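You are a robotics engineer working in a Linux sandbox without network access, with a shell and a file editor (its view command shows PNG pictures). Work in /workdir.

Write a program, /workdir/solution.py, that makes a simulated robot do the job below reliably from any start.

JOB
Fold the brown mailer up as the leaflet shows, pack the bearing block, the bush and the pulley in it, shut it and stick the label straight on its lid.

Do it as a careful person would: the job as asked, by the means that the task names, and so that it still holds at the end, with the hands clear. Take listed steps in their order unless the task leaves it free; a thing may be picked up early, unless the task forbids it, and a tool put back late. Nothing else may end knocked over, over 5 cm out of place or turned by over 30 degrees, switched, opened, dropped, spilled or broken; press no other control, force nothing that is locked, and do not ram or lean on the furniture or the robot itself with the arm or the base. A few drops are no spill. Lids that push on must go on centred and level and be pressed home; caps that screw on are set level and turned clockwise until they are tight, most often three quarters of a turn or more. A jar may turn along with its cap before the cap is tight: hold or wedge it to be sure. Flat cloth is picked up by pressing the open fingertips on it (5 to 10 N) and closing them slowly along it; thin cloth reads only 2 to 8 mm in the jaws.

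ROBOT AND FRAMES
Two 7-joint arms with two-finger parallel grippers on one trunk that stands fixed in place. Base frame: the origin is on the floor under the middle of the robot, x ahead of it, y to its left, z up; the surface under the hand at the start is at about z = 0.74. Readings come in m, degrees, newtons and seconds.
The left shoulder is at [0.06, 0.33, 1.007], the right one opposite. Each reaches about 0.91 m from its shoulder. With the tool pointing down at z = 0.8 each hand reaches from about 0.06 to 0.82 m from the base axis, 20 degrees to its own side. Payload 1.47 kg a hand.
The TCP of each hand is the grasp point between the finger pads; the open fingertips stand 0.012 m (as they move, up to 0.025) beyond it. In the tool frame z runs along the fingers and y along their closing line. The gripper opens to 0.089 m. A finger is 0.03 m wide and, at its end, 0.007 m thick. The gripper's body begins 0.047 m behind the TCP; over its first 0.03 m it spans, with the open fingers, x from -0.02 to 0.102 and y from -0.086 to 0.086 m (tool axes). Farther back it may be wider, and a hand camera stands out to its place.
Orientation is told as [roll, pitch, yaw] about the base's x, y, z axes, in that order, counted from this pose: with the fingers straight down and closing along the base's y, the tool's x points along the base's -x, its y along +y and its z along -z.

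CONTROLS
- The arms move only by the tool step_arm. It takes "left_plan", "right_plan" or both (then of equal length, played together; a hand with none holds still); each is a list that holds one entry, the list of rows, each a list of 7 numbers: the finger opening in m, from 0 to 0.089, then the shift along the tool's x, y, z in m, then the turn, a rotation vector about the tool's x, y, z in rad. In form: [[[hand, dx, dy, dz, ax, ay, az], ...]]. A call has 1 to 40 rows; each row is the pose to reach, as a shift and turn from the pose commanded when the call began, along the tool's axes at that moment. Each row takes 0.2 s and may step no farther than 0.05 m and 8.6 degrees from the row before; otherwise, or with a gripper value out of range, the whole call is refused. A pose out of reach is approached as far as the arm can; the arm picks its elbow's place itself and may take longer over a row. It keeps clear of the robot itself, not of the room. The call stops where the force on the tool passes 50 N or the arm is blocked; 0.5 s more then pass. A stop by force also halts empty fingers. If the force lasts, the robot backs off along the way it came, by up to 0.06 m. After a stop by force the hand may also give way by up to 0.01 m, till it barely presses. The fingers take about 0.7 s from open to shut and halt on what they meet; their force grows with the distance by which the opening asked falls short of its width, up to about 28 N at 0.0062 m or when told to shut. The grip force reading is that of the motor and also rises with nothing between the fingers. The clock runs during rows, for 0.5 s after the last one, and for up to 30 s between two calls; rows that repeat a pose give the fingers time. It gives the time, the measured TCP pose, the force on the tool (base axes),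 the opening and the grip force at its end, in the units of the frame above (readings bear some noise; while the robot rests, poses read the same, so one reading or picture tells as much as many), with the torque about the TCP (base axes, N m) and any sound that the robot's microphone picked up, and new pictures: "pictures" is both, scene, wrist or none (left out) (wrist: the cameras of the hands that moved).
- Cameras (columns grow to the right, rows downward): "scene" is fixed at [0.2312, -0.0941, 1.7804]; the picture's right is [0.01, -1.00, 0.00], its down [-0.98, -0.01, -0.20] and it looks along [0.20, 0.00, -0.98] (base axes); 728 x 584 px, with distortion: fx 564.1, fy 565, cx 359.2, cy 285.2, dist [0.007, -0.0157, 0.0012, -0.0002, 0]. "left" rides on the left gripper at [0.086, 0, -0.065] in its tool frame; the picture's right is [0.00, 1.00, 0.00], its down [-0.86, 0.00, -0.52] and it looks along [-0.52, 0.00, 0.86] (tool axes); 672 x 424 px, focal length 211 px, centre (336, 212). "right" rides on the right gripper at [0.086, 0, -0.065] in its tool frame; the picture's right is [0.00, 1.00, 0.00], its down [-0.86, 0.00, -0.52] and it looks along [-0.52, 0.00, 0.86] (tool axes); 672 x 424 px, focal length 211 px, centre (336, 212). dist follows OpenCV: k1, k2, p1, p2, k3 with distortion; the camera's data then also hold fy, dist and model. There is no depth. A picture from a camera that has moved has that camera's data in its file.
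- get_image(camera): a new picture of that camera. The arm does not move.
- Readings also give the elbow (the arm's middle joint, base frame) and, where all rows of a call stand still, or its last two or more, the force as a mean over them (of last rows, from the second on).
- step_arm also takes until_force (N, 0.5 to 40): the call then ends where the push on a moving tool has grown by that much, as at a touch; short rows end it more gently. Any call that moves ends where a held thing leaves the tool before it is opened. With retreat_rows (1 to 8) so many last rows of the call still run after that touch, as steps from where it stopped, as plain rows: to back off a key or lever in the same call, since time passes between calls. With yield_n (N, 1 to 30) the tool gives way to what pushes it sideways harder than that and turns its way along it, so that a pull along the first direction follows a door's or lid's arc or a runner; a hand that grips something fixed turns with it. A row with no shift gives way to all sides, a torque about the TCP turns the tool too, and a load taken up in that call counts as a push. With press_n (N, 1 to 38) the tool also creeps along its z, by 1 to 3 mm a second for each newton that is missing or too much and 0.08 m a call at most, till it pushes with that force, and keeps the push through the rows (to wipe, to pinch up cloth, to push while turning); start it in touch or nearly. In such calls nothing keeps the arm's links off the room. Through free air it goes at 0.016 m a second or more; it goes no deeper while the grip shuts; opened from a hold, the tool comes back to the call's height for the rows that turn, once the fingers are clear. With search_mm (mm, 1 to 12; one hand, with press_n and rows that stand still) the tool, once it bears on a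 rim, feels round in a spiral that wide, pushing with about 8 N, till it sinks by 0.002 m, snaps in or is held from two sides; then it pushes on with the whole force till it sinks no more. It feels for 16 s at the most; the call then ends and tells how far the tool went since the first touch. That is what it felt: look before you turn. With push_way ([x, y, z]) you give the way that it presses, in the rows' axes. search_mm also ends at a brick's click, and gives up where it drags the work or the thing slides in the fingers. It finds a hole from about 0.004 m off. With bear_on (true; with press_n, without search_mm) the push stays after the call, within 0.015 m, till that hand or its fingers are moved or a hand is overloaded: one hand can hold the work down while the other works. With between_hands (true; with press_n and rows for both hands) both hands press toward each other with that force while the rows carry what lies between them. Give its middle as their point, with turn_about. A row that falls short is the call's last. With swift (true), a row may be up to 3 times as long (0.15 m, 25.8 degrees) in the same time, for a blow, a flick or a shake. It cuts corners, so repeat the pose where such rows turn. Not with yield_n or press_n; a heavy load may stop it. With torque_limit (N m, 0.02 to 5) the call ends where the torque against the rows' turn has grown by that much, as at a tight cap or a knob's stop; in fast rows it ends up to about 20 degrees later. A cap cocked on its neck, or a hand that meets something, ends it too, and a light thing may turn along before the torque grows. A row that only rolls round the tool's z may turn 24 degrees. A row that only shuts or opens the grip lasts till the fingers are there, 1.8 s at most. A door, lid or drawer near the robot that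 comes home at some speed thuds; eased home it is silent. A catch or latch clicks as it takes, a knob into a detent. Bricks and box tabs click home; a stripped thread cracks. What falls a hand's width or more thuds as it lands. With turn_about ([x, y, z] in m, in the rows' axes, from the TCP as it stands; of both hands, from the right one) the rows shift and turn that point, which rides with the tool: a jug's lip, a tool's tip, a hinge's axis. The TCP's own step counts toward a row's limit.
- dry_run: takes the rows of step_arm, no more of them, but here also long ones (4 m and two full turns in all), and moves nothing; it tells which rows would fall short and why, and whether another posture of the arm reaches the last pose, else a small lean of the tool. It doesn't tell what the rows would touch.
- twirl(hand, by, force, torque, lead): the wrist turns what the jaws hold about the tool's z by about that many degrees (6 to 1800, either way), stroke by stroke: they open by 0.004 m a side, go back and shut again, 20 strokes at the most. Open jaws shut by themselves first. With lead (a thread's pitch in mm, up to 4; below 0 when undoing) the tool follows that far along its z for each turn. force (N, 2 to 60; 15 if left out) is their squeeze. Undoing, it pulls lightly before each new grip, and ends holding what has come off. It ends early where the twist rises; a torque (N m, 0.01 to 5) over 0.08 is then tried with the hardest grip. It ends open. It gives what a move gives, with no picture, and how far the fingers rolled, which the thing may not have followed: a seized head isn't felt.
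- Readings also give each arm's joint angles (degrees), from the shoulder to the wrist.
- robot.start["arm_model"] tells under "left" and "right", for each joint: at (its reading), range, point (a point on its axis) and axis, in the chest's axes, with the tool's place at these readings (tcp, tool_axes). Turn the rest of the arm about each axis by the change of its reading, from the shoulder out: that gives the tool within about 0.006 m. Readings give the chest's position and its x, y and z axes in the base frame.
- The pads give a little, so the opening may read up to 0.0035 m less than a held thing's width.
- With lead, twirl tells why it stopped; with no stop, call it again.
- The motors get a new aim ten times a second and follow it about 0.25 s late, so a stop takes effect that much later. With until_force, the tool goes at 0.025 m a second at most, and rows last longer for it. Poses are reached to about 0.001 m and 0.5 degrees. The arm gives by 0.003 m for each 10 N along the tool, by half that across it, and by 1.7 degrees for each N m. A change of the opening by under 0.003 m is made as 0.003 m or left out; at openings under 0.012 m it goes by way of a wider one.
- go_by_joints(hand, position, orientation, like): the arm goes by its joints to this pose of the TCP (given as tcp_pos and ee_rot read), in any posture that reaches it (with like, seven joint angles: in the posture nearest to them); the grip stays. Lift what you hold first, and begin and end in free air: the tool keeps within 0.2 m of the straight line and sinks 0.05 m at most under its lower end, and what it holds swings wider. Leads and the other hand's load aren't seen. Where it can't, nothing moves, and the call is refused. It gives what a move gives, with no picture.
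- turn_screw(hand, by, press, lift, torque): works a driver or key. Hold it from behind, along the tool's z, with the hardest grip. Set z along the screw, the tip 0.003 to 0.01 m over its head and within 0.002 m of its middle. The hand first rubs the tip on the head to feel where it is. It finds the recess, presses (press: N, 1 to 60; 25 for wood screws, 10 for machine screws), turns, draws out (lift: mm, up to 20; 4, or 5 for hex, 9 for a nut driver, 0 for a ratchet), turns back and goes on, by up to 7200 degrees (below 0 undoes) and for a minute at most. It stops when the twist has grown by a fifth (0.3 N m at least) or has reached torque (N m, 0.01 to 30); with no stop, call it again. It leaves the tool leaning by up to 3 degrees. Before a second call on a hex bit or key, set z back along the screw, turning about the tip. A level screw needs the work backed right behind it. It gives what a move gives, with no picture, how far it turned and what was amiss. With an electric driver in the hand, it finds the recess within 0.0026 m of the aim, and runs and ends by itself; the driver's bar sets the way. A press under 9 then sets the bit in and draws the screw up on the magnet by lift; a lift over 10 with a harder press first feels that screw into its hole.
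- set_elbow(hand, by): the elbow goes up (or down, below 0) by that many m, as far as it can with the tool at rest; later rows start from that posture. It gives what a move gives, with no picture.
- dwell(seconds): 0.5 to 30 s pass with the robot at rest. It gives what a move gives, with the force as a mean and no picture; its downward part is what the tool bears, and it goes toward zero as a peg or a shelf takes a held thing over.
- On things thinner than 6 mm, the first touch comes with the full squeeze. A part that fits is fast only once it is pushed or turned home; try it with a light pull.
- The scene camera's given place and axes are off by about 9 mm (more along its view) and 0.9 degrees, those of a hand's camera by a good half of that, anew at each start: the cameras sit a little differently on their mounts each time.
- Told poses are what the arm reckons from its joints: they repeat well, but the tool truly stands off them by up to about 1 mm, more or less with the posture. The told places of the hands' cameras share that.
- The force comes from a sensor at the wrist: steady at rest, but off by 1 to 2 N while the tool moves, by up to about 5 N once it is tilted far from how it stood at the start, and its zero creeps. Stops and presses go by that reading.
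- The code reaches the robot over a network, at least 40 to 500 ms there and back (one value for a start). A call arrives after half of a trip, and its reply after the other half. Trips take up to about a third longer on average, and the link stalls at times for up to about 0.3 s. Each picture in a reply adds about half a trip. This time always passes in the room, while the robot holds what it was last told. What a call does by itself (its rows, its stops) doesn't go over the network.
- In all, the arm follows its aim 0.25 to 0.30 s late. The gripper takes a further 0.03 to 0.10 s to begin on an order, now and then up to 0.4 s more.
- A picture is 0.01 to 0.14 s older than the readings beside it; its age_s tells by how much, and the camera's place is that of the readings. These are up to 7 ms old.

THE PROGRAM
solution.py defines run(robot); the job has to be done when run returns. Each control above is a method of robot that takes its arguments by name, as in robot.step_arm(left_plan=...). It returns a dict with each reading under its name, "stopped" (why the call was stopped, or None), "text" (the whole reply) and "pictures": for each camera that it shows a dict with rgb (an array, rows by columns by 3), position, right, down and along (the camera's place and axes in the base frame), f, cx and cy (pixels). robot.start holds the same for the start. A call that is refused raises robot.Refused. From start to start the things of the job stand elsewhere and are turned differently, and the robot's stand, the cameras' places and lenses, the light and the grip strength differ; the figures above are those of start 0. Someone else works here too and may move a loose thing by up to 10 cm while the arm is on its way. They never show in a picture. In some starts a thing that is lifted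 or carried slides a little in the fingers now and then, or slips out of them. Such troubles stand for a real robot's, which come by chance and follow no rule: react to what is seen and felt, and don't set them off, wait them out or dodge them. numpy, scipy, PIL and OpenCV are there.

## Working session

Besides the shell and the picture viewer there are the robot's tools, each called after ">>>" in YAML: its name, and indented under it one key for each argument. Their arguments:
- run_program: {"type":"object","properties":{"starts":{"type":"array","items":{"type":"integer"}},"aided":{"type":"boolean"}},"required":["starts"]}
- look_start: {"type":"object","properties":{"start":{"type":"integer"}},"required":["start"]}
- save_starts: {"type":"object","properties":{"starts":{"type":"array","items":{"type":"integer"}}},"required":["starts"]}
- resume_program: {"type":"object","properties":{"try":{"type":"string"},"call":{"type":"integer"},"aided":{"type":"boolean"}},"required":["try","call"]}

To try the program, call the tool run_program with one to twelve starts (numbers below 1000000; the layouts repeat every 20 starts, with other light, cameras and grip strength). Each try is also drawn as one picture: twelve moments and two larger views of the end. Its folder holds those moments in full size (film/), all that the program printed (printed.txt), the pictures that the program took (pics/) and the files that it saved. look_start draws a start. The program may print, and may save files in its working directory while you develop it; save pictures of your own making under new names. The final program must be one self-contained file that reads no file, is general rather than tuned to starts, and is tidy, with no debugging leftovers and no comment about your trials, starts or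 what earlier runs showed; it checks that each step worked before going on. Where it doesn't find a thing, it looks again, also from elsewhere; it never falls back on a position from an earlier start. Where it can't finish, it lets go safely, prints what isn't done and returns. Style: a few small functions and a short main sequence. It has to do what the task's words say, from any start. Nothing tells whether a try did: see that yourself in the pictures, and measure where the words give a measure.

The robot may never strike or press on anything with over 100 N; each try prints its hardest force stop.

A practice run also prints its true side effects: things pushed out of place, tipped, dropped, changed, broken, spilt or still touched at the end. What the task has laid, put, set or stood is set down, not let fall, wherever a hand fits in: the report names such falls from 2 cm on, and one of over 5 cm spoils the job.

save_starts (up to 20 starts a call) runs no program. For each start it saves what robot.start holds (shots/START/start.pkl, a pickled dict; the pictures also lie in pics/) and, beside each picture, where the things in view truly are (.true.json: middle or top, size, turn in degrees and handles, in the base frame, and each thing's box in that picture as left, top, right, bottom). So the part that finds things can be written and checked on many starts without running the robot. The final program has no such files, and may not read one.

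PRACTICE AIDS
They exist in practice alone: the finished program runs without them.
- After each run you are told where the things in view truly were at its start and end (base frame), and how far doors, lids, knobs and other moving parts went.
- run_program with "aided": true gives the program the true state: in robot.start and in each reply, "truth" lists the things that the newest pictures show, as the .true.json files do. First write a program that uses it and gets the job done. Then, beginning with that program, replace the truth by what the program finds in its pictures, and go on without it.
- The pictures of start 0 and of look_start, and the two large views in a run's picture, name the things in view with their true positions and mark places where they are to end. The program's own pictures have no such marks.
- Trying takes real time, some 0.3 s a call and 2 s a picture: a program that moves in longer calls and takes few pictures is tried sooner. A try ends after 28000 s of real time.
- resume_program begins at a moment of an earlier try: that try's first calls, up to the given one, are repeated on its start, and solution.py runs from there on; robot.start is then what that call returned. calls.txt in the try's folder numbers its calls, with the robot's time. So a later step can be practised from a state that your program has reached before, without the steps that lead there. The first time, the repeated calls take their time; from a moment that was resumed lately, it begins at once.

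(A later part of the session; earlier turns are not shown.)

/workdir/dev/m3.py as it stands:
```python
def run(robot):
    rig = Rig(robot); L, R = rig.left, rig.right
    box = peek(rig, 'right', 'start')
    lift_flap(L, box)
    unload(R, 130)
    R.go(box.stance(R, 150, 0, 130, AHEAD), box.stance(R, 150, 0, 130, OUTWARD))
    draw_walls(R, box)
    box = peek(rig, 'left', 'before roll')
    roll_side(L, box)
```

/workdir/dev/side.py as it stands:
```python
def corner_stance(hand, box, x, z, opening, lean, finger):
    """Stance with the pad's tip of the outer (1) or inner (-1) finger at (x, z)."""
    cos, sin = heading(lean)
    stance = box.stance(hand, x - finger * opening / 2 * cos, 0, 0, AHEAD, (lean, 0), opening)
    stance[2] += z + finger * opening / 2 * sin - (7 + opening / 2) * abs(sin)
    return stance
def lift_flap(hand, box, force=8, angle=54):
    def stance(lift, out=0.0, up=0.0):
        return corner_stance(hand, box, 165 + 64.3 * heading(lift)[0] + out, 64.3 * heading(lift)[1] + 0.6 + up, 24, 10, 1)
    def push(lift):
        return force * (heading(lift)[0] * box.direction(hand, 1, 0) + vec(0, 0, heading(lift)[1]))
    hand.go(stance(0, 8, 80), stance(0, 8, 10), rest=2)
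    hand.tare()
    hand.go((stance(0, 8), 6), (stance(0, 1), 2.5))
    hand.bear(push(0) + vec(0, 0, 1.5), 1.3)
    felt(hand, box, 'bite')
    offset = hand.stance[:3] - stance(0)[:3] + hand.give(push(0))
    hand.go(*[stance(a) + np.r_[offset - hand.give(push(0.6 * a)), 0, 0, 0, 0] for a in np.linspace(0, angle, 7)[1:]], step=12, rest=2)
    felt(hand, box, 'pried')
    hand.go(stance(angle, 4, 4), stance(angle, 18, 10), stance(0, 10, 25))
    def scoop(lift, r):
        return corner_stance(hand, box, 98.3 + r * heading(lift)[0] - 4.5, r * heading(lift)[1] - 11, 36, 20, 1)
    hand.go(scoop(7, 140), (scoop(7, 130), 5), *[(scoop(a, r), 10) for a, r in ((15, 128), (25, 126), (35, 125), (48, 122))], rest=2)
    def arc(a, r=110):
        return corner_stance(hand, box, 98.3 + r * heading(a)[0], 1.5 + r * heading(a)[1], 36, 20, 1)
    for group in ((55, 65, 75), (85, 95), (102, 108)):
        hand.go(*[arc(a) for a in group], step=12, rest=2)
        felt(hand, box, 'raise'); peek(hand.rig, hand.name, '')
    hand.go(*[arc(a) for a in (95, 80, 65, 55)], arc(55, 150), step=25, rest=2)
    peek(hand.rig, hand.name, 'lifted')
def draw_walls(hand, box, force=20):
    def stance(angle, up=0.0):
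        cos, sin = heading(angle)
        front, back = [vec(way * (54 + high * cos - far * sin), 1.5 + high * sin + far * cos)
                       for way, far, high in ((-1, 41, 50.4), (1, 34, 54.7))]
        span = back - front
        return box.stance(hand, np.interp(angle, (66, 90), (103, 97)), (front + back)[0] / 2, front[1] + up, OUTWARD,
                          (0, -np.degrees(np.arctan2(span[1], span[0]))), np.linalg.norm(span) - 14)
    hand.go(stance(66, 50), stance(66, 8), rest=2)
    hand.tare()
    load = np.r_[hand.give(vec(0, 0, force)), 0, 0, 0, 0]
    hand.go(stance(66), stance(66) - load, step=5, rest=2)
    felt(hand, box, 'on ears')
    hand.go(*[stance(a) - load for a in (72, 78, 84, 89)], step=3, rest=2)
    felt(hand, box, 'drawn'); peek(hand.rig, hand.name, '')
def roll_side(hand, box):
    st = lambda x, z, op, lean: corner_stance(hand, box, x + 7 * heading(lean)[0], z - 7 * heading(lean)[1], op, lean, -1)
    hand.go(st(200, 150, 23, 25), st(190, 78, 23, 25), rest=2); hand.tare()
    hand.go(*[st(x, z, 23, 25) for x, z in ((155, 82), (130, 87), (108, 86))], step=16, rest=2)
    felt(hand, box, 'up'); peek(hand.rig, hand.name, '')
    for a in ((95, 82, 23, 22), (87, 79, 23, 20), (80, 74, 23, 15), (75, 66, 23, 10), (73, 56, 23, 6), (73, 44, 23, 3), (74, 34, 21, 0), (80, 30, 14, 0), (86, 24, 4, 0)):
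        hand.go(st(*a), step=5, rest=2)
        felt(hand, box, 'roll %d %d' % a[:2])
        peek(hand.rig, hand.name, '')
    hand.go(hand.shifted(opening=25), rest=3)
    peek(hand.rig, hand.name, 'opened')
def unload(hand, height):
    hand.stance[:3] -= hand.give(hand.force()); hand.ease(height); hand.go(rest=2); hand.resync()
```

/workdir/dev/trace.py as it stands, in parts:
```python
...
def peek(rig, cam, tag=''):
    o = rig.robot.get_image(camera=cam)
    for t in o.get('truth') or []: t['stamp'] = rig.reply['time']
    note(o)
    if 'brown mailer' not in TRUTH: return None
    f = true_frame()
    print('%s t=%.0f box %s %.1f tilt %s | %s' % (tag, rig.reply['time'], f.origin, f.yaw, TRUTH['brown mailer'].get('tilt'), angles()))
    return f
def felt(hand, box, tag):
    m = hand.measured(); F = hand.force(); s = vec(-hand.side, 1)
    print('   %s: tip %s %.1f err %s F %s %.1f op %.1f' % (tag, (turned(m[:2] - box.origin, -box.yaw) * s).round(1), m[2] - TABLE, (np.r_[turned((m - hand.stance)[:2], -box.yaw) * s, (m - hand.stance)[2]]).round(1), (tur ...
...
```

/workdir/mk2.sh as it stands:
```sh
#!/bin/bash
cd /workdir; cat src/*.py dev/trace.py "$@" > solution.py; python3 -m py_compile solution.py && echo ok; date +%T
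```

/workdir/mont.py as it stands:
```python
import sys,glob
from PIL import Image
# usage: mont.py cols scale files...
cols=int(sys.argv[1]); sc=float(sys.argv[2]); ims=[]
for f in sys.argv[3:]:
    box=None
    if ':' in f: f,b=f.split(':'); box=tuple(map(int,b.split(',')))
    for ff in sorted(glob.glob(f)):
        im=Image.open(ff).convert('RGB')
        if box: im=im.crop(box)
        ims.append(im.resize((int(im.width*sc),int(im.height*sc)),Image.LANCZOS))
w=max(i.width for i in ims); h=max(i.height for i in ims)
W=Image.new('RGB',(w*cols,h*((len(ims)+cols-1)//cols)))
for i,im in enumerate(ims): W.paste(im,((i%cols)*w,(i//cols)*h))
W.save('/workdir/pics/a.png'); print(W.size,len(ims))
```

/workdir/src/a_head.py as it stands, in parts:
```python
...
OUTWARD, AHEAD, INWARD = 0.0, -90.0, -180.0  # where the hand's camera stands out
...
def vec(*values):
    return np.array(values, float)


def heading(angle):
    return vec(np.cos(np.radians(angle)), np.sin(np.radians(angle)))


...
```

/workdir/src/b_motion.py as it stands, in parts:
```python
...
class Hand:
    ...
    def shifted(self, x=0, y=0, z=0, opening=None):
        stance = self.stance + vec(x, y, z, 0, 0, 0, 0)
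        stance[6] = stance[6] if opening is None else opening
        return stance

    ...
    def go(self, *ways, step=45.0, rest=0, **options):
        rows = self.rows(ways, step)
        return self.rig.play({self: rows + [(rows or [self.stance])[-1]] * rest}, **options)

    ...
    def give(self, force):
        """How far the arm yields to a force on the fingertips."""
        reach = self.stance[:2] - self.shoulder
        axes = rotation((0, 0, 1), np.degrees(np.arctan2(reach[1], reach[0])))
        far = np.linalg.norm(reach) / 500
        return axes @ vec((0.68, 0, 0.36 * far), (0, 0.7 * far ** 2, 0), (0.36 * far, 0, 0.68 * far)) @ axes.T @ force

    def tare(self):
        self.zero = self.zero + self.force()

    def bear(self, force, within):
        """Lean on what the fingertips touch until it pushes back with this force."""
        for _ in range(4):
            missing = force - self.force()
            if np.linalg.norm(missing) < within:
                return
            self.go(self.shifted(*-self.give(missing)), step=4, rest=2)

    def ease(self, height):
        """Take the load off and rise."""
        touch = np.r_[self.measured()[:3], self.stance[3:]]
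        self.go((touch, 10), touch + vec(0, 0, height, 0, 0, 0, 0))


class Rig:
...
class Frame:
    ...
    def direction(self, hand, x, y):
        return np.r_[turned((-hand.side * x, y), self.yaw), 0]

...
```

View /workdir/pics/a.png

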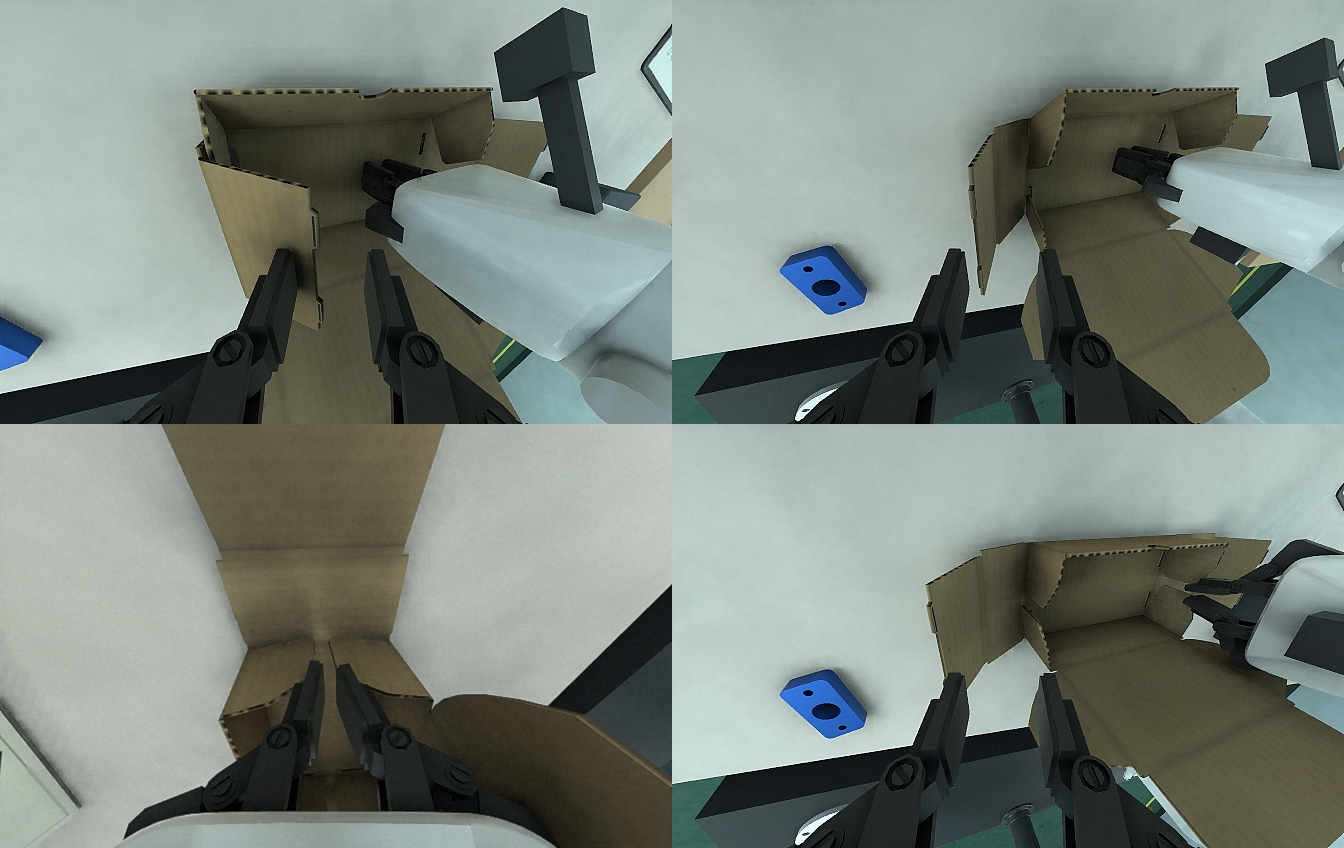

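```bash
cd /workdir && cat geo.py | head -40; cat > /tmp/p1.py <<'EOF'
import json,numpy as np
def proj(c,p):
    d=np.array(p)/1000-np.array(c['position']); z=d@np.array(c['along'])
    return np.round([c['cx']+c['f']*(d@np.array(c['right']))/z, c['cy']+c['f']*(d@np.array(c['down']))/z])
yaw=np.radians(103.3); R=np.array([[np.cos(yaw),-np.sin(yaw)],[np.sin(yaw),np.cos(yaw)]])
def P(x,y,z): return np.r_[np.array([477.5,41])+R@[x,y],740+z]
for n in ('151','160'):
  c=json.load(open(f'runs/056_start16/pics/{n}_left.json'))
  for a in (10,15,20,25,30,43):
    r=np.radians
    p1=np.array([98.3,1.5])+63.1*np.array([np.cos(r(a)),np.sin(r(a))])
    p2=p1+6.9*np.array([np.cos(r(a+3)),np.sin(r(a+3))]); p3=p2+61.2*np.array([np.cos(r(a+22)),np.sin(r(a+22))])
    print(n,a,proj(c,P(p1[0],-55,p1[1])),proj(c,P(p3[0],-48,p3[1])),proj(c,P(p3[0],48,p3[1])))
EOF
python3 /tmp/p1.py
```

```text
import json,pickle,glob
import numpy as np
from collections import defaultdict
A=defaultdict(lambda: defaultdict(list))
for s in range(20):
    T={}
    for f in glob.glob(f'shots/{s}/pics/*.true.json'):
        for t in json.load(open(f))['things']: T[t['name']]=t
    m=T['brown mailer']; c=np.array(m['centre']); 
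    # refine yaw by regress
    a=np.radians(m['yaw']); 
    R=np.array([[np.cos(a),-np.sin(a),0],[np.sin(a),np.cos(a),0],[0,0,1]])
    for n,t in T.items():
        if n.startswith('brown'):
            for k in ('centre','pivot','top'):
                if k in t: A[n][k].append(R.T@(np.array(t[k])-c)*1000)
            if 'handles' in t: A[n]['handle'].append(R.T@(np.array(t['handles'][0])-c)*1000)
            if 'axis' in t: A[n]['axis'].append(R.T@np.array(t['axis'])); A[n]['so'].append(t['shut_open'])
for n in sorted(A):
    print(n,{k:(np.round(np.mean(v,0),1).tolist()) for k,v in A[n].items()},len(list(A[n].values())[0]))
151 10 [299. 126.] [227. 148.] [254. 252.]
151 15 [301. 126.] [233. 152.] [259. 258.]
151 20 [305. 127.] [241. 155.] [266. 264.]
151 25 [308. 128.] [251. 158.] [274. 270.]
151 30 [313. 129.] [264. 161.] [284. 276.]
151 43 [327. 131.] [307. 168.] [316. 287.]
160 10 [299. 125.] [227. 148.] [254. 252.]
160 15 [301. 126.] [233. 151.] [259. 258.]
160 20 [305. 127.] [241. 155.] [266. 264.]
160 25 [308. 128.] [251. 158.] [274. 270.]
160 30 [313. 129.] [264. 161.] [284. 276.]
160 43 [327. 131.] [307. 167.] [316. 287.]
```

```bash
cd /workdir && python3 mont.py 2 3.5 runs/056_start16/pics/160_left.png:450,110,650,260 runs/056_start16/pics/159_right.png:220,190,440,340
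```

```text
(1540, 525) 2
```

View /workdir/pics/a.png

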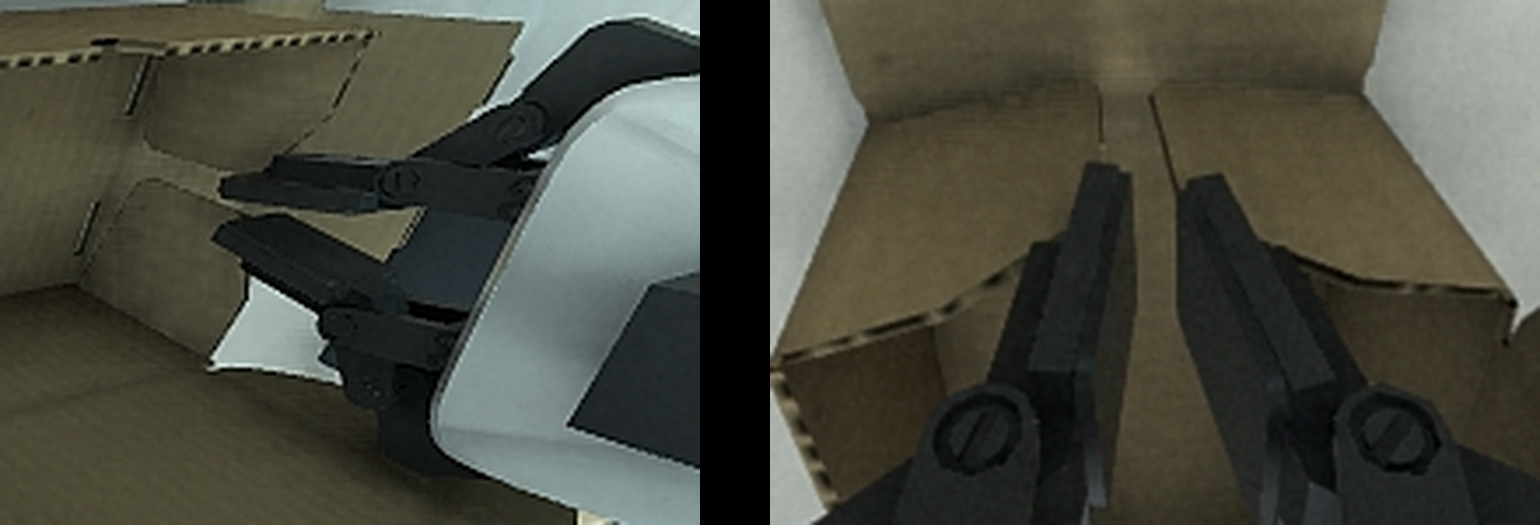

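```bash
cd /workdir && python3 - <<'EOF'
s=open('dev/side.py').read()
a=s.index("    def scoop(lift, r):"); b=s.index("def draw_walls")
s=s[:a]+s[b:]
s=s.replace("stance(0, 10, 25))\n","stance(0, 30, 60))\n")
a=s.index("def roll_side"); b=s.index("def unload")
s=s[:a]+'''def roll_side(hand, box):
    def outer(x, z, opening=58, lean=22, push=(0, 0)):
        stance = corner_stance(hand, box, x, z, opening, lean, 1)
        stance[:3] -= hand.give(box.direction(hand, push[0], 0) + vec(0, 0, push[1]))
        return stance
    def arc(a, r, opening=36):
        return outer(*(vec(98.3, 1.5) + r * heading(a)), opening, 20)
    def over(a, r=17):
        return outer(*(vec(98.3, 64.6) + r * heading(a)), push=140 / r * heading(a - 90))
    def inner(x, z, opening=27, lean=0):
        return corner_stance(hand, box, x, z, opening, lean, -1)
    hand.go(outer(240, 70, 36, 20), outer(236, 6, 36, 20), rest=2); hand.tare()
    hand.go((arc(2, 125), 5), *[(arc(a, r), 10) for a, r in ((10, 121), (20, 117), (30, 114), (45, 110))],
            *[(arc(a, 110), 14) for a in (55, 65, 75, 85, 95)], rest=2)
    felt(hand, box, 'raised'); peek(hand.rig, hand.name, '')
    for tag, ways in (('slid', [outer(120, 79)]), ('up', [outer(108, 82), outer(96, 81, push=(2, 0))]), ('120', [over(105), over(120)]), ('145', [over(145)]), ('165', [over(165)]), ('180', [over(180)]),
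                      ('handover', [outer(84, 68), inner(72, 72, 28, 0), inner(76, 70)]), ('down', [inner(76, 50)]), ('down', [inner(76, 36)]), ('pinch', [inner(82, 32, 18)]), ('pinch', [inner(92, 26, 5)])):
        hand.go(*ways, step=6, rest=2)
        felt(hand, box, tag); peek(hand.rig, hand.name, '')
    hand.go(hand.shifted(opening=25), rest=3)
    peek(hand.rig, hand.name, 'opened')
'''+s[b:]
s=s.replace("def draw_walls(hand, box, force=20)","def draw_walls(hand, box, force=24)")
open('dev/side.py','w').write(s)
EOF
./mk2.sh dev/side.py dev/m3.py
```

```text
ok
09:46:52
```

>>> resume_program:
  try: "054_start16"
  call: 102
  aided: true

```text
start 16: the program ran to its end; ended at 246 s after 43 calls; force stops 0; side effects: ship box left back ear is still touched; ship box right inner is still touched; ship box right front ear is still touched; ship box left front ear is still touched; ship box left dust is still touched; ship box right back ear is still touched; picture: runs/057_start16/film.png
truly, at the start (base frame, m): brown mailer middle [0.513, 0.027, 0.741], turned 136.0 degrees; bearing block middle [0.321, 0.324, 0.748], turned 22.0 degrees; brown mailer inside top [0.51, 0.024, 0.743], turned 136.0 degrees; bush middle [0.435, 0.433, 0.748], turned 132.0 degrees; pulley middle [0.582, 0.345, 0.748], turned -136.0 degrees; label middle [0.416, -0.36, 0.815], turned -90.0 degrees; brown mailer left back ear middle [0.54, -0.116, 0.741], turned to 0.0 degrees (shut 90.0, open 0.0); brown mailer back wall middle [0.454, -0.035, 0.741], turned to -0.0 degrees (shut 90.0, open 0.0); brown mailer left lid wing middle [0.475, -0.171, 0.741], turned to 0.0 degrees (shut 90.0, open 0.0); brown mailer lid middle [0.396, -0.095, 0.741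], turned to -0.0 degrees (shut 90.0, open 0.0); brown mailer left outer wall middle [0.607, -0.063, 0.741], turned to -0.0 degrees (shut 90.0, open 0.0); brown mailer left wall top middle [0.632, -0.087, 0.741], turned to 0.0 degrees (shut 90.0, open 0.0); brown mailer left inner wall middle [0.657, -0.111, 0.741], turned to 0.0 degrees (shut 90.0, open 0.0); brown mailer tuck flap middle [0.34, -0.153, 0.741], turned to -0.0 degrees (shut 90.0, open 0.0); brown mailer left front ear middle [0.657, 0.006, 0.741], turned to -0.0 degrees (shut 90.0, open 0.0); brown mailer right inner wall middle [0.369, 0.165, 0.741], turned to 0.0 degrees (shut 90.0, open 0.0)
truly, at the end (base frame, m): brown mailer middle [0.48, 0.035, 0.741], turned 103.0 degrees; bearing block middle [0.321, 0.324, 0.748], turned 22.0 degrees; brown mailer inside top [0.477, 0.034, 0.743], turned 103.0 degrees; label middle [0.416, -0.36, 0.815], turned -90.0 degrees; brown mailer right inner wall middle [0.453, 0.152, 0.796], turned to 108.7 degrees (shut 90.0, open 0.0); brown mailer right outer wall middle [0.453, 0.154, 0.762], turned to 40.5 degrees (shut 90.0, open 0.0); brown mailer right back ear middle [0.428, 0.112, 0.773], turned to 107.6 degrees (shut 90.0, open 0.0); brown mailer left back ear middle [0.471, -0.068, 0.773], turned to 83.7 degrees (shut 90.0, open 0.0); brown mailer right front ear middle [0.492, 0.126, 0.772], turned to 110.5 degrees (shut 90.0, open 0.0); brown mailer right wall top middle [0.447, 0.179, 0.785], turned to 15.2 degrees (shut 90.0, open 0.0); brown mailer left front ear middle [0.532, -0.053, 0.772], turned to 84.6 degrees (shut 90.0, open 0.0); brown mailer left outer wall middle [0.51, -0.092, 0.745], turned to 6.2 degrees (shut 90.0, open 0.0);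 brown mailer left lid wing middle [0.443, -0.087, 0.857], turned to -1.5 degrees (shut 90.0, open 0.0); brown mailer right lid wing middle [0.394, 0.128, 0.857], turned to -0.6 degrees (shut 90.0, open 0.0); brown mailer left wall top middle [0.518, -0.126, 0.749], turned to 4.8 degrees (shut 90.0, open 0.0); brown mailer left inner wall middle [0.524, -0.155, 0.764], turned to 16.7 degrees (shut 90.0, open 0.0)
truly, parts that move: brown mailer left back ear turns from 90 (shut) to 0 (open) degrees: 0 at the start, 0 to 83.7 on the way, 83.7 at the end; brown mailer back wall turns from 90 (shut) to 0 (open) degrees: -0 at the start, -0 to 86.4 on the way, 86.4 at the end; brown mailer left lid wing turns from 90 (shut) to 0 (open) degrees: 0 at the start, -1.6 to 1.1 on the way, -1.5 at the end; brown mailer lid turns from 90 (shut) to 0 (open) degrees: -0 at the start, -0.7 to 3.1 on the way, -0.1 at the end; brown mailer left outer wall turns from 90 (shut) to 0 (open) degrees: -0 at the start, -0 to 8.4 on the way, 6.2 at the end; brown mailer left wall top turns from 90 (shut) to 0 (open) degrees: 0 at the start, 0 to 4.8 on the way, 4.8 at the end; brown mailer left inner wall turns from 90 (shut) to 0 (open) degrees: 0 at the start, 0 to 16.8 on the way, 16.7 at the end; brown mailer tuck flap turns from 90 (shut) to 0 (open) degrees: -0 at the start, -0 to -0 on the way, -0 at the end
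[0.9 0.7] 1.1 op 36.3
 t=216 box [478.  41.] 103.2 tilt 3 | bw=86 fw=90 lbe=82 lfe=81 liw=17 llw=-2 low=6 lwt=5 rbe=85 rfe=87 riw=50 row=63 rwt=19
   slid: tip [94.3  0.3] 89.8 err [ 1.1  0.3 -0.1] F [0.6 0. ] 1.7 op 58.4
 t=219 box [478.  41.] 103.2 tilt 0 | bw=86 fw=90 lbe=79 lfe=78 liw=17 llw=-2 low=6 lwt=5 rbe=78 rfe=84 riw=79 row=34 rwt=20
   up: tip [69.1  0.5] 92.0 err [ 1.3  0.6 -0.3] F [0.7 0.7] 1.4 op 58.4
 t=222 box [478.  41.] 103.2 tilt 0 | bw=86 fw=90 lbe=79 lfe=78 liw=17 llw=-2 low=6 lwt=5 rbe=83 rfe=86 riw=82 row=52 rwt=18
   120: tip [60.5  0.8] 89.2 err [1.1 0.1 0. ] F [ 0.7 -0.1] 1.5 op 58.4
 t=224 box [478.  41.] 103.2 tilt 0 | bw=86 fw=90 lbe=78 lfe=78 liw=17 llw=-2 low=6 lwt=5 rbe=84 rfe=87 riw=86 row=52 rwt=18
   145: tip [56.7  1.8] 81.3 err [ 0.7  0.4 -0.7] F [0.7 0.4] 1.3 op 58.4
 t=226 box [478.  41.] 103.2 tilt 0 | bw=86 fw=90 lbe=78 lfe=78 liw=17 llw=-2 low=6 lwt=5 rbe=84 rfe=87 riw=97 row=56 rwt=18
   165: tip [56.4  1.9] 76.9 err [1.  0.1 1.5] F [1.3 0.7] 4.2 op 58.4
 t=228 box [478.  41.] 103.2 tilt 0 | bw=86 fw=90 lbe=78 lfe=78 liw=17 llw=-2 low=6 lwt=5 rbe=89 rfe=87 riw=101 row=58 rwt=18
   180: tip [58.2  1.9] 71.7 err [ 2.  -0.1  1.4] F [2.6 0.5] 5.1 op 59.7
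 t=230 box [478.  41.] 103.2 tilt 0 | bw=86 fw=90 lbe=78 lfe=78 liw=17 llw=-2 low=6 lwt=5 rbe=101 rfe=87 riw=101 row=60 rwt=17
   handover: tip [90.8  0.4] 69.5 err [ 1.3  0.4 -0.5] F [ 0.2 -0.2] 1.2 op 28.1
 t=233 box [478.  41.] 103.2 tilt 0 | bw=86 fw=90 lbe=78 lfe=78 liw=17 llw=-2 low=6 lwt=5 rbe=78 rfe=84 riw=103 row=33 rwt=15
   down: tip [93.3 -1.3] 53.9 err [ 3.8 -1.3  3.9] F [8.4 2.9] 15.3 op 30.0
 t=236 box [479.  38.] 103.2 tilt 0 | bw=86 fw=90 lbe=80 lfe=80 liw=17 llw=-2 low=6 lwt=5 rbe=116 rfe=124 riw=109 row=41 rwt=15
   down: tip [91.1 -1.6] 39.1 err [ 1.6 -1.6  3.1] F [ 4.1 -0.9] 7.7 op 31.7
 t=238 box [480.  35.] 103.2 tilt 0 | bw=86 fw=90 lbe=83 lfe=84 liw=17 llw=-2 low=6 lwt=5 rbe=123 rfe=133 riw=108 row=44 rwt=15
   pinch: tip [91.  -1.6] 38.6 err [ 0.  -1.6  6.6] F [3.8 1.9] 14.3 op 31.4
 t=240 box [480.  35.] 103.2 tilt 0 | bw=86 fw=90 lbe=83 lfe=84 liw=17 llw=-2 low=6 lwt=5 rbe=120 rfe=128 riw=108 row=43 rwt=15
   pinch: tip [92.5 -1.8] 34.2 err [-2.  -1.8  8.2] F [1.7 1.8] 17.0 op 33.3
 t=242 box [480.  35.] 103.2 tilt 0 | bw=86 fw=90 lbe=84 lfe=84 liw=17 llw=-2 low=6 lwt=5 rbe=115 rfe=121 riw=108 row=42 rwt=15
opened t=245 box [480.  35.] 103.2 tilt 0 | bw=86 fw=90 lbe=84 lfe=85 liw=17 llw=-2 low=6 lwt=5 rbe=108 rfe=110 riw=109 row=40 rwt=15
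```

```bash
cd /workdir && python3 - <<'EOF'
s=open('dev/side.py').read()
a=s.index("def roll_side"); b=s.index("def unload")
s=s[:a]+'''def roll_side(hand, box):
    def outer(x, z, opening=36, lean=20):
        return corner_stance(hand, box, x, z, opening, lean, 1)
    def arc(a, r):
        return outer(*(vec(98.3, 1.5) + r * heading(a)))
    def over(a, *rest):
        return outer(*(vec(96.5, 71.3) + 47 * heading(a)), *rest)
    def inner(x, z, lean=0):
        return corner_stance(hand, box, x, z, 102.5 - x, lean, -1)
    hand.go(outer(240, 70), outer(236, 6), rest=2); hand.tare()
    hand.go((arc(2, 125), 5), *[(arc(a, r), 10) for a, r in ((10, 121), (20, 117), (30, 113), (45, 109))],
            *[(arc(a, 109), 14) for a in (55, 65, 75, 85, 95, 108)], rest=2)
    felt(hand, box, 'raised'); peek(hand.rig, hand.name, '')
    for tag, ways in (('over', [over(150, 36, 25), over(175, 36, 30)]), ('closed', [over(175, 0, 30), outer(52, 76, 0, 0)]), ('opened', [inner(51, 77, -3)]),
                      ('down', [inner(50, 55), inner(60, 37)])):
        hand.go(*ways, step=10, rest=2)
        felt(hand, box, tag); peek(hand.rig, hand.name, '')
def seat_side(hand, box):
    def stance(x, z, y=18, lean=32):
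        return box.stance(hand, (x + 101) / 2, y, z, AHEAD, (0, -lean), 101 - x)
    for tag, ways in (('lean', [stance(64, 30, 12)]), ('in', [stance(78, 22)]), ('pinch', [stance(89.5, 20)]), ('press', [stance(89.5, 14)]), ('press', [stance(89.5, 8)])):
        hand.go(*ways, step=8, rest=2)
        felt(hand, box, tag); peek(hand.rig, hand.name, '')
    for f in (15, 30):
        hand.bear(vec(0, 0, f), 3)
        felt(hand, box, 'bear'); peek(hand.rig, hand.name, '')
    hand.ease(4)
    hand.go(hand.shifted(opening=30), rest=3)
    peek(hand.rig, hand.name, 'opened')
'''+s[b:]
open('dev/side.py','w').write(s)
EOF
cat > dev/m3.py <<'EOF'
def run(robot):
    rig = Rig(robot); L, R = rig.left, rig.right
    box = peek(rig, 'right', 'start')
    lift_flap(L, box)
    roll_side(L, box)
    unload(R, 130)
    R.go(box.stance(R, 150, 0, 130, AHEAD), box.stance(R, 150, 0, 130, OUTWARD))
    box = peek(rig, 'left', 'before trick')
    draw_walls(R, box)
    seat_side(L, box)
EOF
./mk2.sh dev/side.py dev/m3.py
```

```text
ok
09:53:37
```

>>> resume_program:
  try: "054_start16"
  call: 102
  aided: true

```text
start 16: the program ran to its end; ended at 249 s after 46 calls; force stops 0; side effects: ship box left front ear is still touched; ship box left back ear is still touched; ship box right inner is still touched; picture: runs/058_start16/film.png
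truly, at the start (base frame, m): brown mailer middle [0.513, 0.027, 0.741], turned 136.0 degrees; bearing block middle [0.321, 0.324, 0.748], turned 22.0 degrees; brown mailer inside top [0.51, 0.024, 0.743], turned 136.0 degrees; bush middle [0.435, 0.433, 0.748], turned 132.0 degrees; pulley middle [0.582, 0.345, 0.748], turned -136.0 degrees; label middle [0.416, -0.36, 0.815], turned -90.0 degrees; brown mailer left back ear middle [0.54, -0.116, 0.741], turned to 0.0 degrees (shut 90.0, open 0.0); brown mailer back wall middle [0.454, -0.035, 0.741], turned to -0.0 degrees (shut 90.0, open 0.0); brown mailer left lid wing middle [0.475, -0.171, 0.741], turned to 0.0 degrees (shut 90.0, open 0.0); brown mailer lid middle [0.396, -0.095, 0.741], turned to -0.0 degrees (shut 90.0, open 0.0); brown mailer left outer wall middle [0.607, -0.063, 0.741], turned to -0.0 degrees (shut 90.0, open 0.0); brown mailer left wall top middle [0.632, -0.087, 0.741], turned to 0.0 degrees (shut 90.0, open 0.0); brown mailer left inner wall middle [0.657, -0.111, 0.741], turned to 0.0 degrees (shut 90.0, open 0.0); brown mailer tuck flap middle [0.34, -0.153, 0.741], turned to -0.0 degrees (shut 90.0, open 0.0); brown mailer left front ear middle [0.657, 0.006, 0.741], turned to -0.0 degrees (shut 90.0, open 0.0); brown mailer right inner wall middle [0.369, 0.165, 0.741], turned to 0.0 degrees (shut 90.0, open 0.0)
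truly, at the end (base frame, m): brown mailer middle [0.474, 0.044, 0.741], turned 105.0 degrees; bearing block middle [0.321, 0.324, 0.748], turned 22.0 degrees; brown mailer inside top [0.47, 0.043, 0.743], turned 105.0 degrees; label middle [0.416, -0.36, 0.815], turned -90.0 degrees; brown mailer right inner wall middle [0.452, 0.126, 0.78], turned to 119.9 degrees (shut 90.0, open 0.0); brown mailer right outer wall middle [0.448, 0.139, 0.773], turned to 89.7 degrees (shut 90.0, open 0.0); brown mailer right wall top middle [0.449, 0.137, 0.807], turned to 43.8 degrees (shut 90.0, open 0.0); brown mailer right front ear middle [0.478, 0.144, 0.771], turned to 89.5 degrees (shut 90.0, open 0.0); brown mailer left back ear middle [0.468, -0.061, 0.773], turned to 77.0 degrees (shut 90.0, open 0.0); brown mailer left front ear middle [0.53, -0.046, 0.771], turned to 74.9 degrees (shut 90.0, open 0.0); brown mailer left outer wall middle [0.508, -0.081, 0.745], turned to 5.5 degrees (shut 90.0, open 0.0); brown mailer left lid wing middle [0.443, -0.078, 0.857], turned to -1.5 degrees (shut 90.0, open 0.0); brown mailer left wall top middle [0.517, -0.115, 0.748], turned to 4.7 degrees (shut 90.0, open 0.0); brown mailer right lid wing middle [0.386, 0.134, 0.857], turned to -0.6 degrees (shut 90.0, open 0.0); brown mailer front wall middle [0.526, 0.058, 0.773], turned to 90.7 degrees (shut 90.0, open 0.0); brown mailer left inner wall middle [0.525, -0.145, 0.763], turned to 16.6 degrees (shut 90.0, open 0.0)
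truly, parts that move: brown mailer left back ear turns from 90 (shut) to 0 (open) degrees: 0 at the start, 0 to 78.4 on the way, 77 at the end; brown mailer back wall turns from 90 (shut) to 0 (open) degrees: -0 at the start, -0 to 62 on the way, 61.9 at the end; brown mailer left lid wing turns from 90 (shut) to 0 (open) degrees: 0 at the start, -1.6 to 1.1 on the way, -1.5 at the end; brown mailer lid turns from 90 (shut) to 0 (open) degrees: -0 at the start, -0 to 3.1 on the way, 3.1 at the end; brown mailer left outer wall turns from 90 (shut) to 0 (open) degrees: -0 at the start, -0 to 8.4 on the way, 5.5 at the end; brown mailer left wall top turns from 90 (shut) to 0 (open) degrees: 0 at the start, 0 to 4.8 on the way, 4.7 at the end; brown mailer left inner wall turns from 90 (shut) to 0 (open) degrees: 0 at the start, 0 to 16.8 on the way, 16.6 at the end; brown mailer tuck flap turns from 90 (shut) to 0 (open) degrees: -0 at the start, -0 to -0 on the way, -0 at the end
1.5 op 52.1
 t=211 box [478.  41.] 103.3 tilt 0 | bw=62 fw=66 lbe=75 lfe=77 liw=17 llw=1 low=8 lwt=5 lid=3 rbe=87 rfe=87 riw=78 row=85 rwt=12
   down: tip [82.3  0.8] 36.3 err [ 1.   0.8 -0.7] F [-0.4  0.4] 1.8 op 42.9
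 t=213 box [477.  41.] 103.3 tilt 0 | bw=62 fw=66 lbe=75 lfe=77 liw=17 llw=1 low=8 lwt=5 lid=3 rbe=89 rfe=89 riw=120 row=89 rwt=14
before trick t=220 box [478.  44.] 103.5 tilt 0 | bw=62 fw=66 lbe=75 lfe=76 liw=17 llw=1 low=8 lwt=5 lid=3 rbe=89 rfe=89 riw=121 row=89 rwt=12
   on ears: tip [105.   10.2] 51.7 err [-0.9 -2.3  3.8] F [0.3 1.5] 8.3 op 70.9
   drawn: tip [101.1   7.3] 44.1 err [ 1.  -4.7  6.3] F [2.1 0.2] 10.5 op 22.4
 t=228 box [477.  44.] 103.6 tilt 0 | bw=62 fw=66 lbe=78 lfe=77 liw=17 llw=-2 low=5 lwt=5 lid=3 rbe=89 rfe=89 riw=121 row=89 rwt=11
   lean: tip [82.9 12.3] 37.1 err [ 0.4  0.3 -0.9] F [-0.2  0.7] 1.4 op 37.0
 t=230 box [476.  43.] 104.3 tilt 0 | bw=62 fw=66 lbe=78 lfe=78 liw=17 llw=-2 low=5 lwt=5 lid=3 rbe=89 rfe=90 riw=131 row=89 rwt=11
   in: tip [87.9 14.6] 32.8 err [-1.6 -3.4  2.9] F [-1.6 -3. ] 6.7 op 24.1
 t=232 box [475.  43.] 105.0 tilt 0 | bw=62 fw=66 lbe=78 lfe=78 liw=17 llw=-2 low=5 lwt=5 lid=3 rbe=90 rfe=90 riw=136 row=90 rwt=21
   pinch: tip [92.6 17.2] 29.6 err [-2.7 -0.8  1.7] F [-4.6 -0.9] 3.9 op 17.2
 t=234 box [474.  44.] 105.1 tilt 0 | bw=62 fw=66 lbe=78 lfe=76 liw=17 llw=-2 low=6 lwt=5 lid=3 rbe=90 rfe=90 riw=129 row=90 rwt=39
   press: tip [94.4 16.9] 25.8 err [-0.9 -1.1  3.8] F [-0.3  1.8] 11.5 op 13.9
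 t=236 box [474.  44.] 105.5 tilt 0 | bw=62 fw=66 lbe=78 lfe=76 liw=17 llw=-2 low=6 lwt=5 lid=3 rbe=90 rfe=90 riw=125 row=90 rwt=49
   press: tip [94.7 16.6] 21.4 err [-0.6 -1.4  5.4] F [2.4 3.3] 15.2 op 13.2
 t=238 box [474.  44.] 105.5 tilt 0 | bw=62 fw=91 lbe=77 lfe=76 liw=17 llw=-2 low=6 lwt=5 lid=3 rbe=90 rfe=90 riw=123 row=90 rwt=52
   bear: tip [94.8 16.3] 20.9 err [-2.1 -3.8  6.1] F [0.6 0.8] 15.8 op 12.9
 t=239 box [474.  44.] 105.1 tilt 0 | bw=62 fw=91 lbe=77 lfe=76 liw=17 llw=-2 low=6 lwt=5 lid=3 rbe=90 rfe=90 riw=122 row=90 rwt=52
   bear: tip [94.6 15.1] 18.7 err [-4.3 -8.2 13.2] F [-0.1  0.2] 29.0 op 12.9
 t=243 box [474.  44.] 105.5 tilt 0 | bw=62 fw=91 lbe=77 lfe=76 liw=17 llw=-2 low=6 lwt=5 lid=3 rbe=90 rfe=90 riw=120 row=90 rwt=52
  >> t=245 stopped in row 3 (left hand): the held thing left the tool; the commanded pose is now the measured one
opened t=249 box [474.  44.] 105.0 tilt 0 | bw=62 fw=91 lbe=77 lfe=75 liw=17 llw=-2 low=6 lwt=5 lid=3 rbe=90 rfe=90 riw=120 row=90 rwt=44
```

```bash
cd /workdir && cat runs/058_start16/printed.txt | head -22
```

```text
start t=181 box [478.  41.] 103.3 tilt 0 | bw=62 fw=66 lbe=75 lfe=77 liw=17 llw=1 low=8 lwt=5 lid=3
   bite: tip [216.4   0.3] 3.0 err [ 4.   0.6 -1.1] F [ 7.  -0.3] 0.9 op 25.1
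   pried: tip [189.    0.2] 54.9 err [ 2.1 -0.7  1.2] F [5.  0.2] 4.7 op 24.8
   raised: tip [47.4  0.2] 111.5 err [-0.3  0.2  0.2] F [0.4 0. ] 1.4 op 36.3
 t=202 box [478.  41.] 103.3 tilt 0 | bw=62 fw=66 lbe=75 lfe=77 liw=17 llw=1 low=8 lwt=5 lid=3 rbe=89 rfe=89 riw=35 row=88 rwt=12
   over: tip [34.7  0.1] 84.7 err [0.6 0.1 0.3] F [0.3 0.2] 2.0 op 36.3
 t=204 box [478.  41.] 103.3 tilt 0 | bw=62 fw=66 lbe=75 lfe=77 liw=17 llw=1 low=8 lwt=5 lid=3 rbe=90 rfe=90 riw=72 row=90 rwt=16
   closed: tip [52.   0.2] 76.0 err [ 0.   0.2 -0. ] F [0.3 0.3] 1.4 op 0.0
 t=208 box [478.  41.] 103.3 tilt 0 | bw=62 fw=66 lbe=75 lfe=77 liw=17 llw=1 low=8 lwt=5 lid=3 rbe=86 rfe=87 riw=78 row=84 rwt=13
   opened: tip [77.2  0.6] 77.8 err [ 0.5  0.6 -0.5] F [0.1 0.3] 1.5 op 52.1
 t=211 box [478.  41.] 103.3 tilt 0 | bw=62 fw=66 lbe=75 lfe=77 liw=17 llw=1 low=8 lwt=5 lid=3 rbe=87 rfe=87 riw=78 row=85 rwt=12
   down: tip [82.3  0.8] 36.3 err [ 1.   0.8 -0.7] F [-0.4  0.4] 1.8 op 42.9
 t=213 box [477.  41.] 103.3 tilt 0 | bw=62 fw=66 lbe=75 lfe=77 liw=17 llw=1 low=8 lwt=5 lid=3 rbe=89 rfe=89 riw=120 row=89 rwt=14
before trick t=220 box [478.  44.] 103.5 tilt 0 | bw=62 fw=66 lbe=75 lfe=76 liw=17 llw=1 low=8 lwt=5 lid=3 rbe=89 rfe=89 riw=121 row=89 rwt=12
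   on ears: tip [105.   10.2] 51.7 err [-0.9 -2.3  3.8] F [0.3 1.5] 8.3 op 70.9
   drawn: tip [101.1   7.3] 44.1 err [ 1.  -4.7  6.3] F [2.1 0.2] 10.5 op 22.4
 t=228 box [477.  44.] 103.6 tilt 0 | bw=62 fw=66 lbe=78 lfe=77 liw=17 llw=-2 low=5 lwt=5 lid=3 rbe=89 rfe=89 riw=121 row=89 rwt=11
   lean: tip [82.9 12.3] 37.1 err [ 0.4  0.3 -0.9] F [-0.2  0.7] 1.4 op 37.0
 t=230 box [476.  43.] 104.3 tilt 0 | bw=62 fw=66 lbe=78 lfe=78 liw=17 llw=-2 low=5 lwt=5 lid=3 rbe=89 rfe=90 riw=131 row=89 rwt=11
   in: tip [87.9 14.6] 32.8 err [-1.6 -3.4  2.9] F [-1.6 -3. ] 6.7 op 24.1
 t=232 box [475.  43.] 105.0 tilt 0 | bw=62 fw=66 lbe=78 lfe=78 liw=17 llw=-2 low=5 lwt=5 lid=3 rbe=90 rfe=90 riw=136 row=90 rwt=21
   pinch: tip [92.6 17.2] 29.6 err [-2.7 -0.8  1.7] F [-4.6 -0.9] 3.9 op 17.2
```

```bash
cd /workdir && tail -48 runs/058_start16/calls.txt | tr '\n' ';'; ls runs/058_start16/pics | grep png | tr '\n' ' '; python3 mont.py 2 1 $(ls runs/058_start16/pics/*left.png | tail -6 | sed -n '1p;2p;5p;6p')
```

```text
101 177.7 s step_arm;102 181.2 s step_arm;103 181.4 s get_image;104 183.5 s step_arm;105 185.2 s step_arm;106 186.6 s step_arm;107 188.0 s step_arm;108 189.5 s step_arm;109 191.9 s step_arm;110 193.3 s step_arm;111 195.3 s step_arm;112 201.9 s step_arm;113 202.1 s get_image;114 204.3 s step_arm;115 204.6 s get_image;116 208.1 s step_arm;117 208.3 s get_image;118 210.6 s step_arm;119 210.8 s get_image;120 213.3 s step_arm;121 213.6 s get_image;122 216.2 s step_arm;123 217.4 s step_arm;124 219.6 s step_arm;125 219.9 s get_image;126 221.8 s step_arm;127 224.2 s step_arm;128 227.8 s step_arm;129 228.0 s get_image;130 230.1 s step_arm;131 230.4 s get_image;132 232.3 s step_arm;133 232.5 s get_image;134 234.3 s step_arm;135 234.5 s get_image;136 236.0 s step_arm;137 236.2 s get_image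;138 237.7 s step_arm;139 238.0 s get_image;140 239.4 s step_arm;141 239.6 s get_image;142 241.6 s step_arm;143 242.9 s step_arm;144 243.1 s get_image;145 244.9 s step_arm;146 246.8 s step_arm;147 248.6 s step_arm;148 248.8 s get_image;133_right.png 145_left.png 147_left.png 149_left.png 151_left.png 154_left.png 158_left.png 163_right.png 165_left.png 167_left.png 169_left.png 171_left.png 173_left.png 175_left.png 179_left.png 183_left.png (1344, 848) 4
```

View /workdir/pics/a.png

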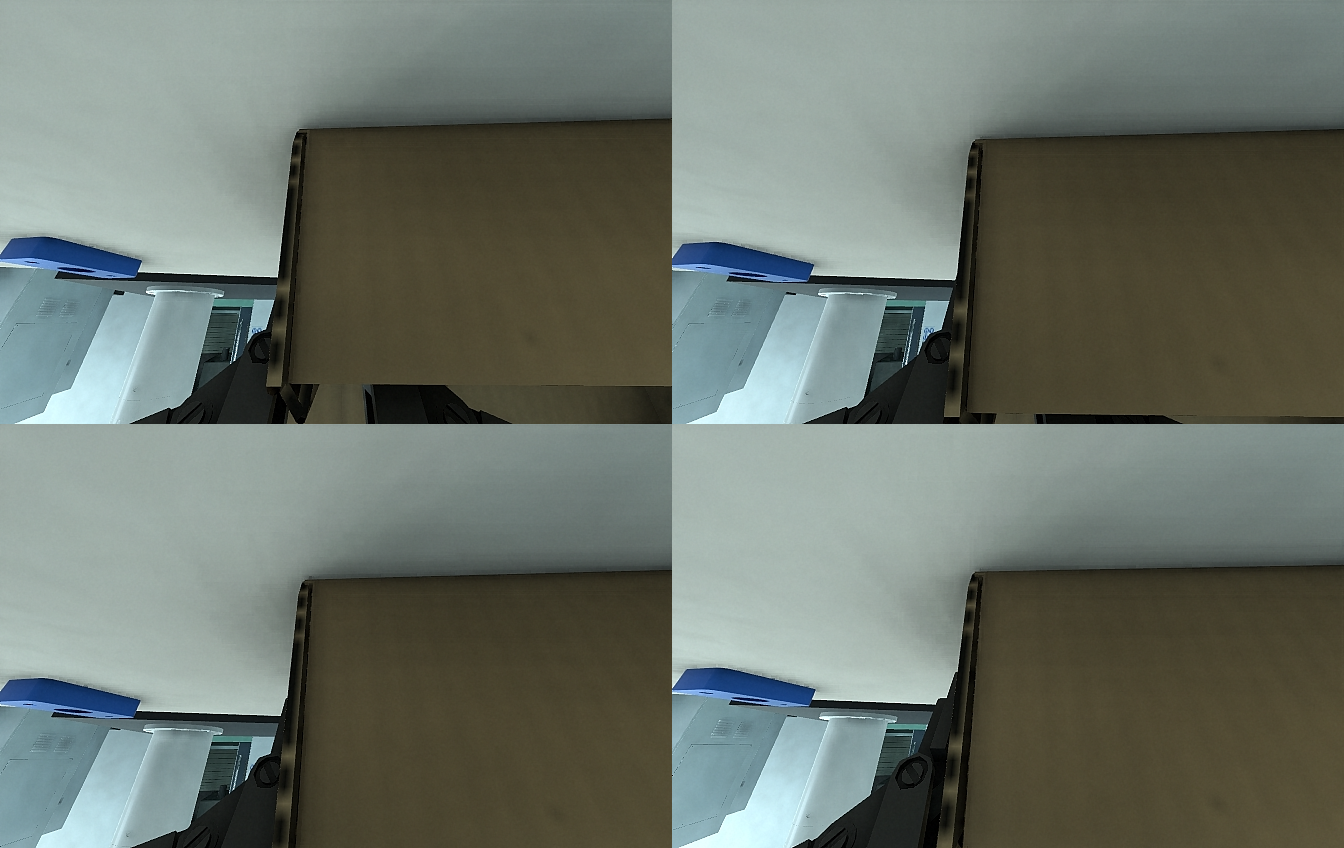

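```bash
cd /workdir && python3 - <<'EOF'
s=open('dev/side.py').read()
a=s.index("def seat_side"); b=s.index("def unload")
s=s[:a]+'''def seat_side(hand, box):
    def stance(x, z, y=18, lean=32, force=0, out=101):
        return box.stance(hand, (x + out) / 2, y, z, AHEAD, (0, -lean), out - x) - np.r_[hand.give(vec(0, 0, force)), 0, 0, 0, 0]
    for tag, ways in (('lean', [stance(64, 30, 12), stance(70, 18)]), ('in', [stance(78, 17)]), ('touch', [stance(78, 12)]), ('press', [stance(77, 9, force=15, out=100)]), ('press', [stance(77, 7.5, force=30, out=100)]),
                      ('close', [stance(84, 8, force=20, out=100)]), ('close', [stance(89.5, 8, force=20, out=100)]), ('press', [stance(89.5, 7.5, force=33, out=100)])):
        hand.go(*ways, step=6, rest=2)
        felt(hand, box, tag); peek(hand.rig, hand.name, '')
    hand.ease(4)
    hand.go(hand.shifted(opening=30), rest=3)
    peek(hand.rig, hand.name, 'opened')
'''+s[b:]
open('dev/side.py','w').write(s)
EOF
cat > dev/m3.py <<'EOF'
def run(robot):
    rig = Rig(robot); L, R = rig.left, rig.right
    box = peek(rig, 'left', 'start')
    seat_side(L, box)
EOF
./mk2.sh dev/side.py dev/m3.py
```

```text
ok
09:56:44
```

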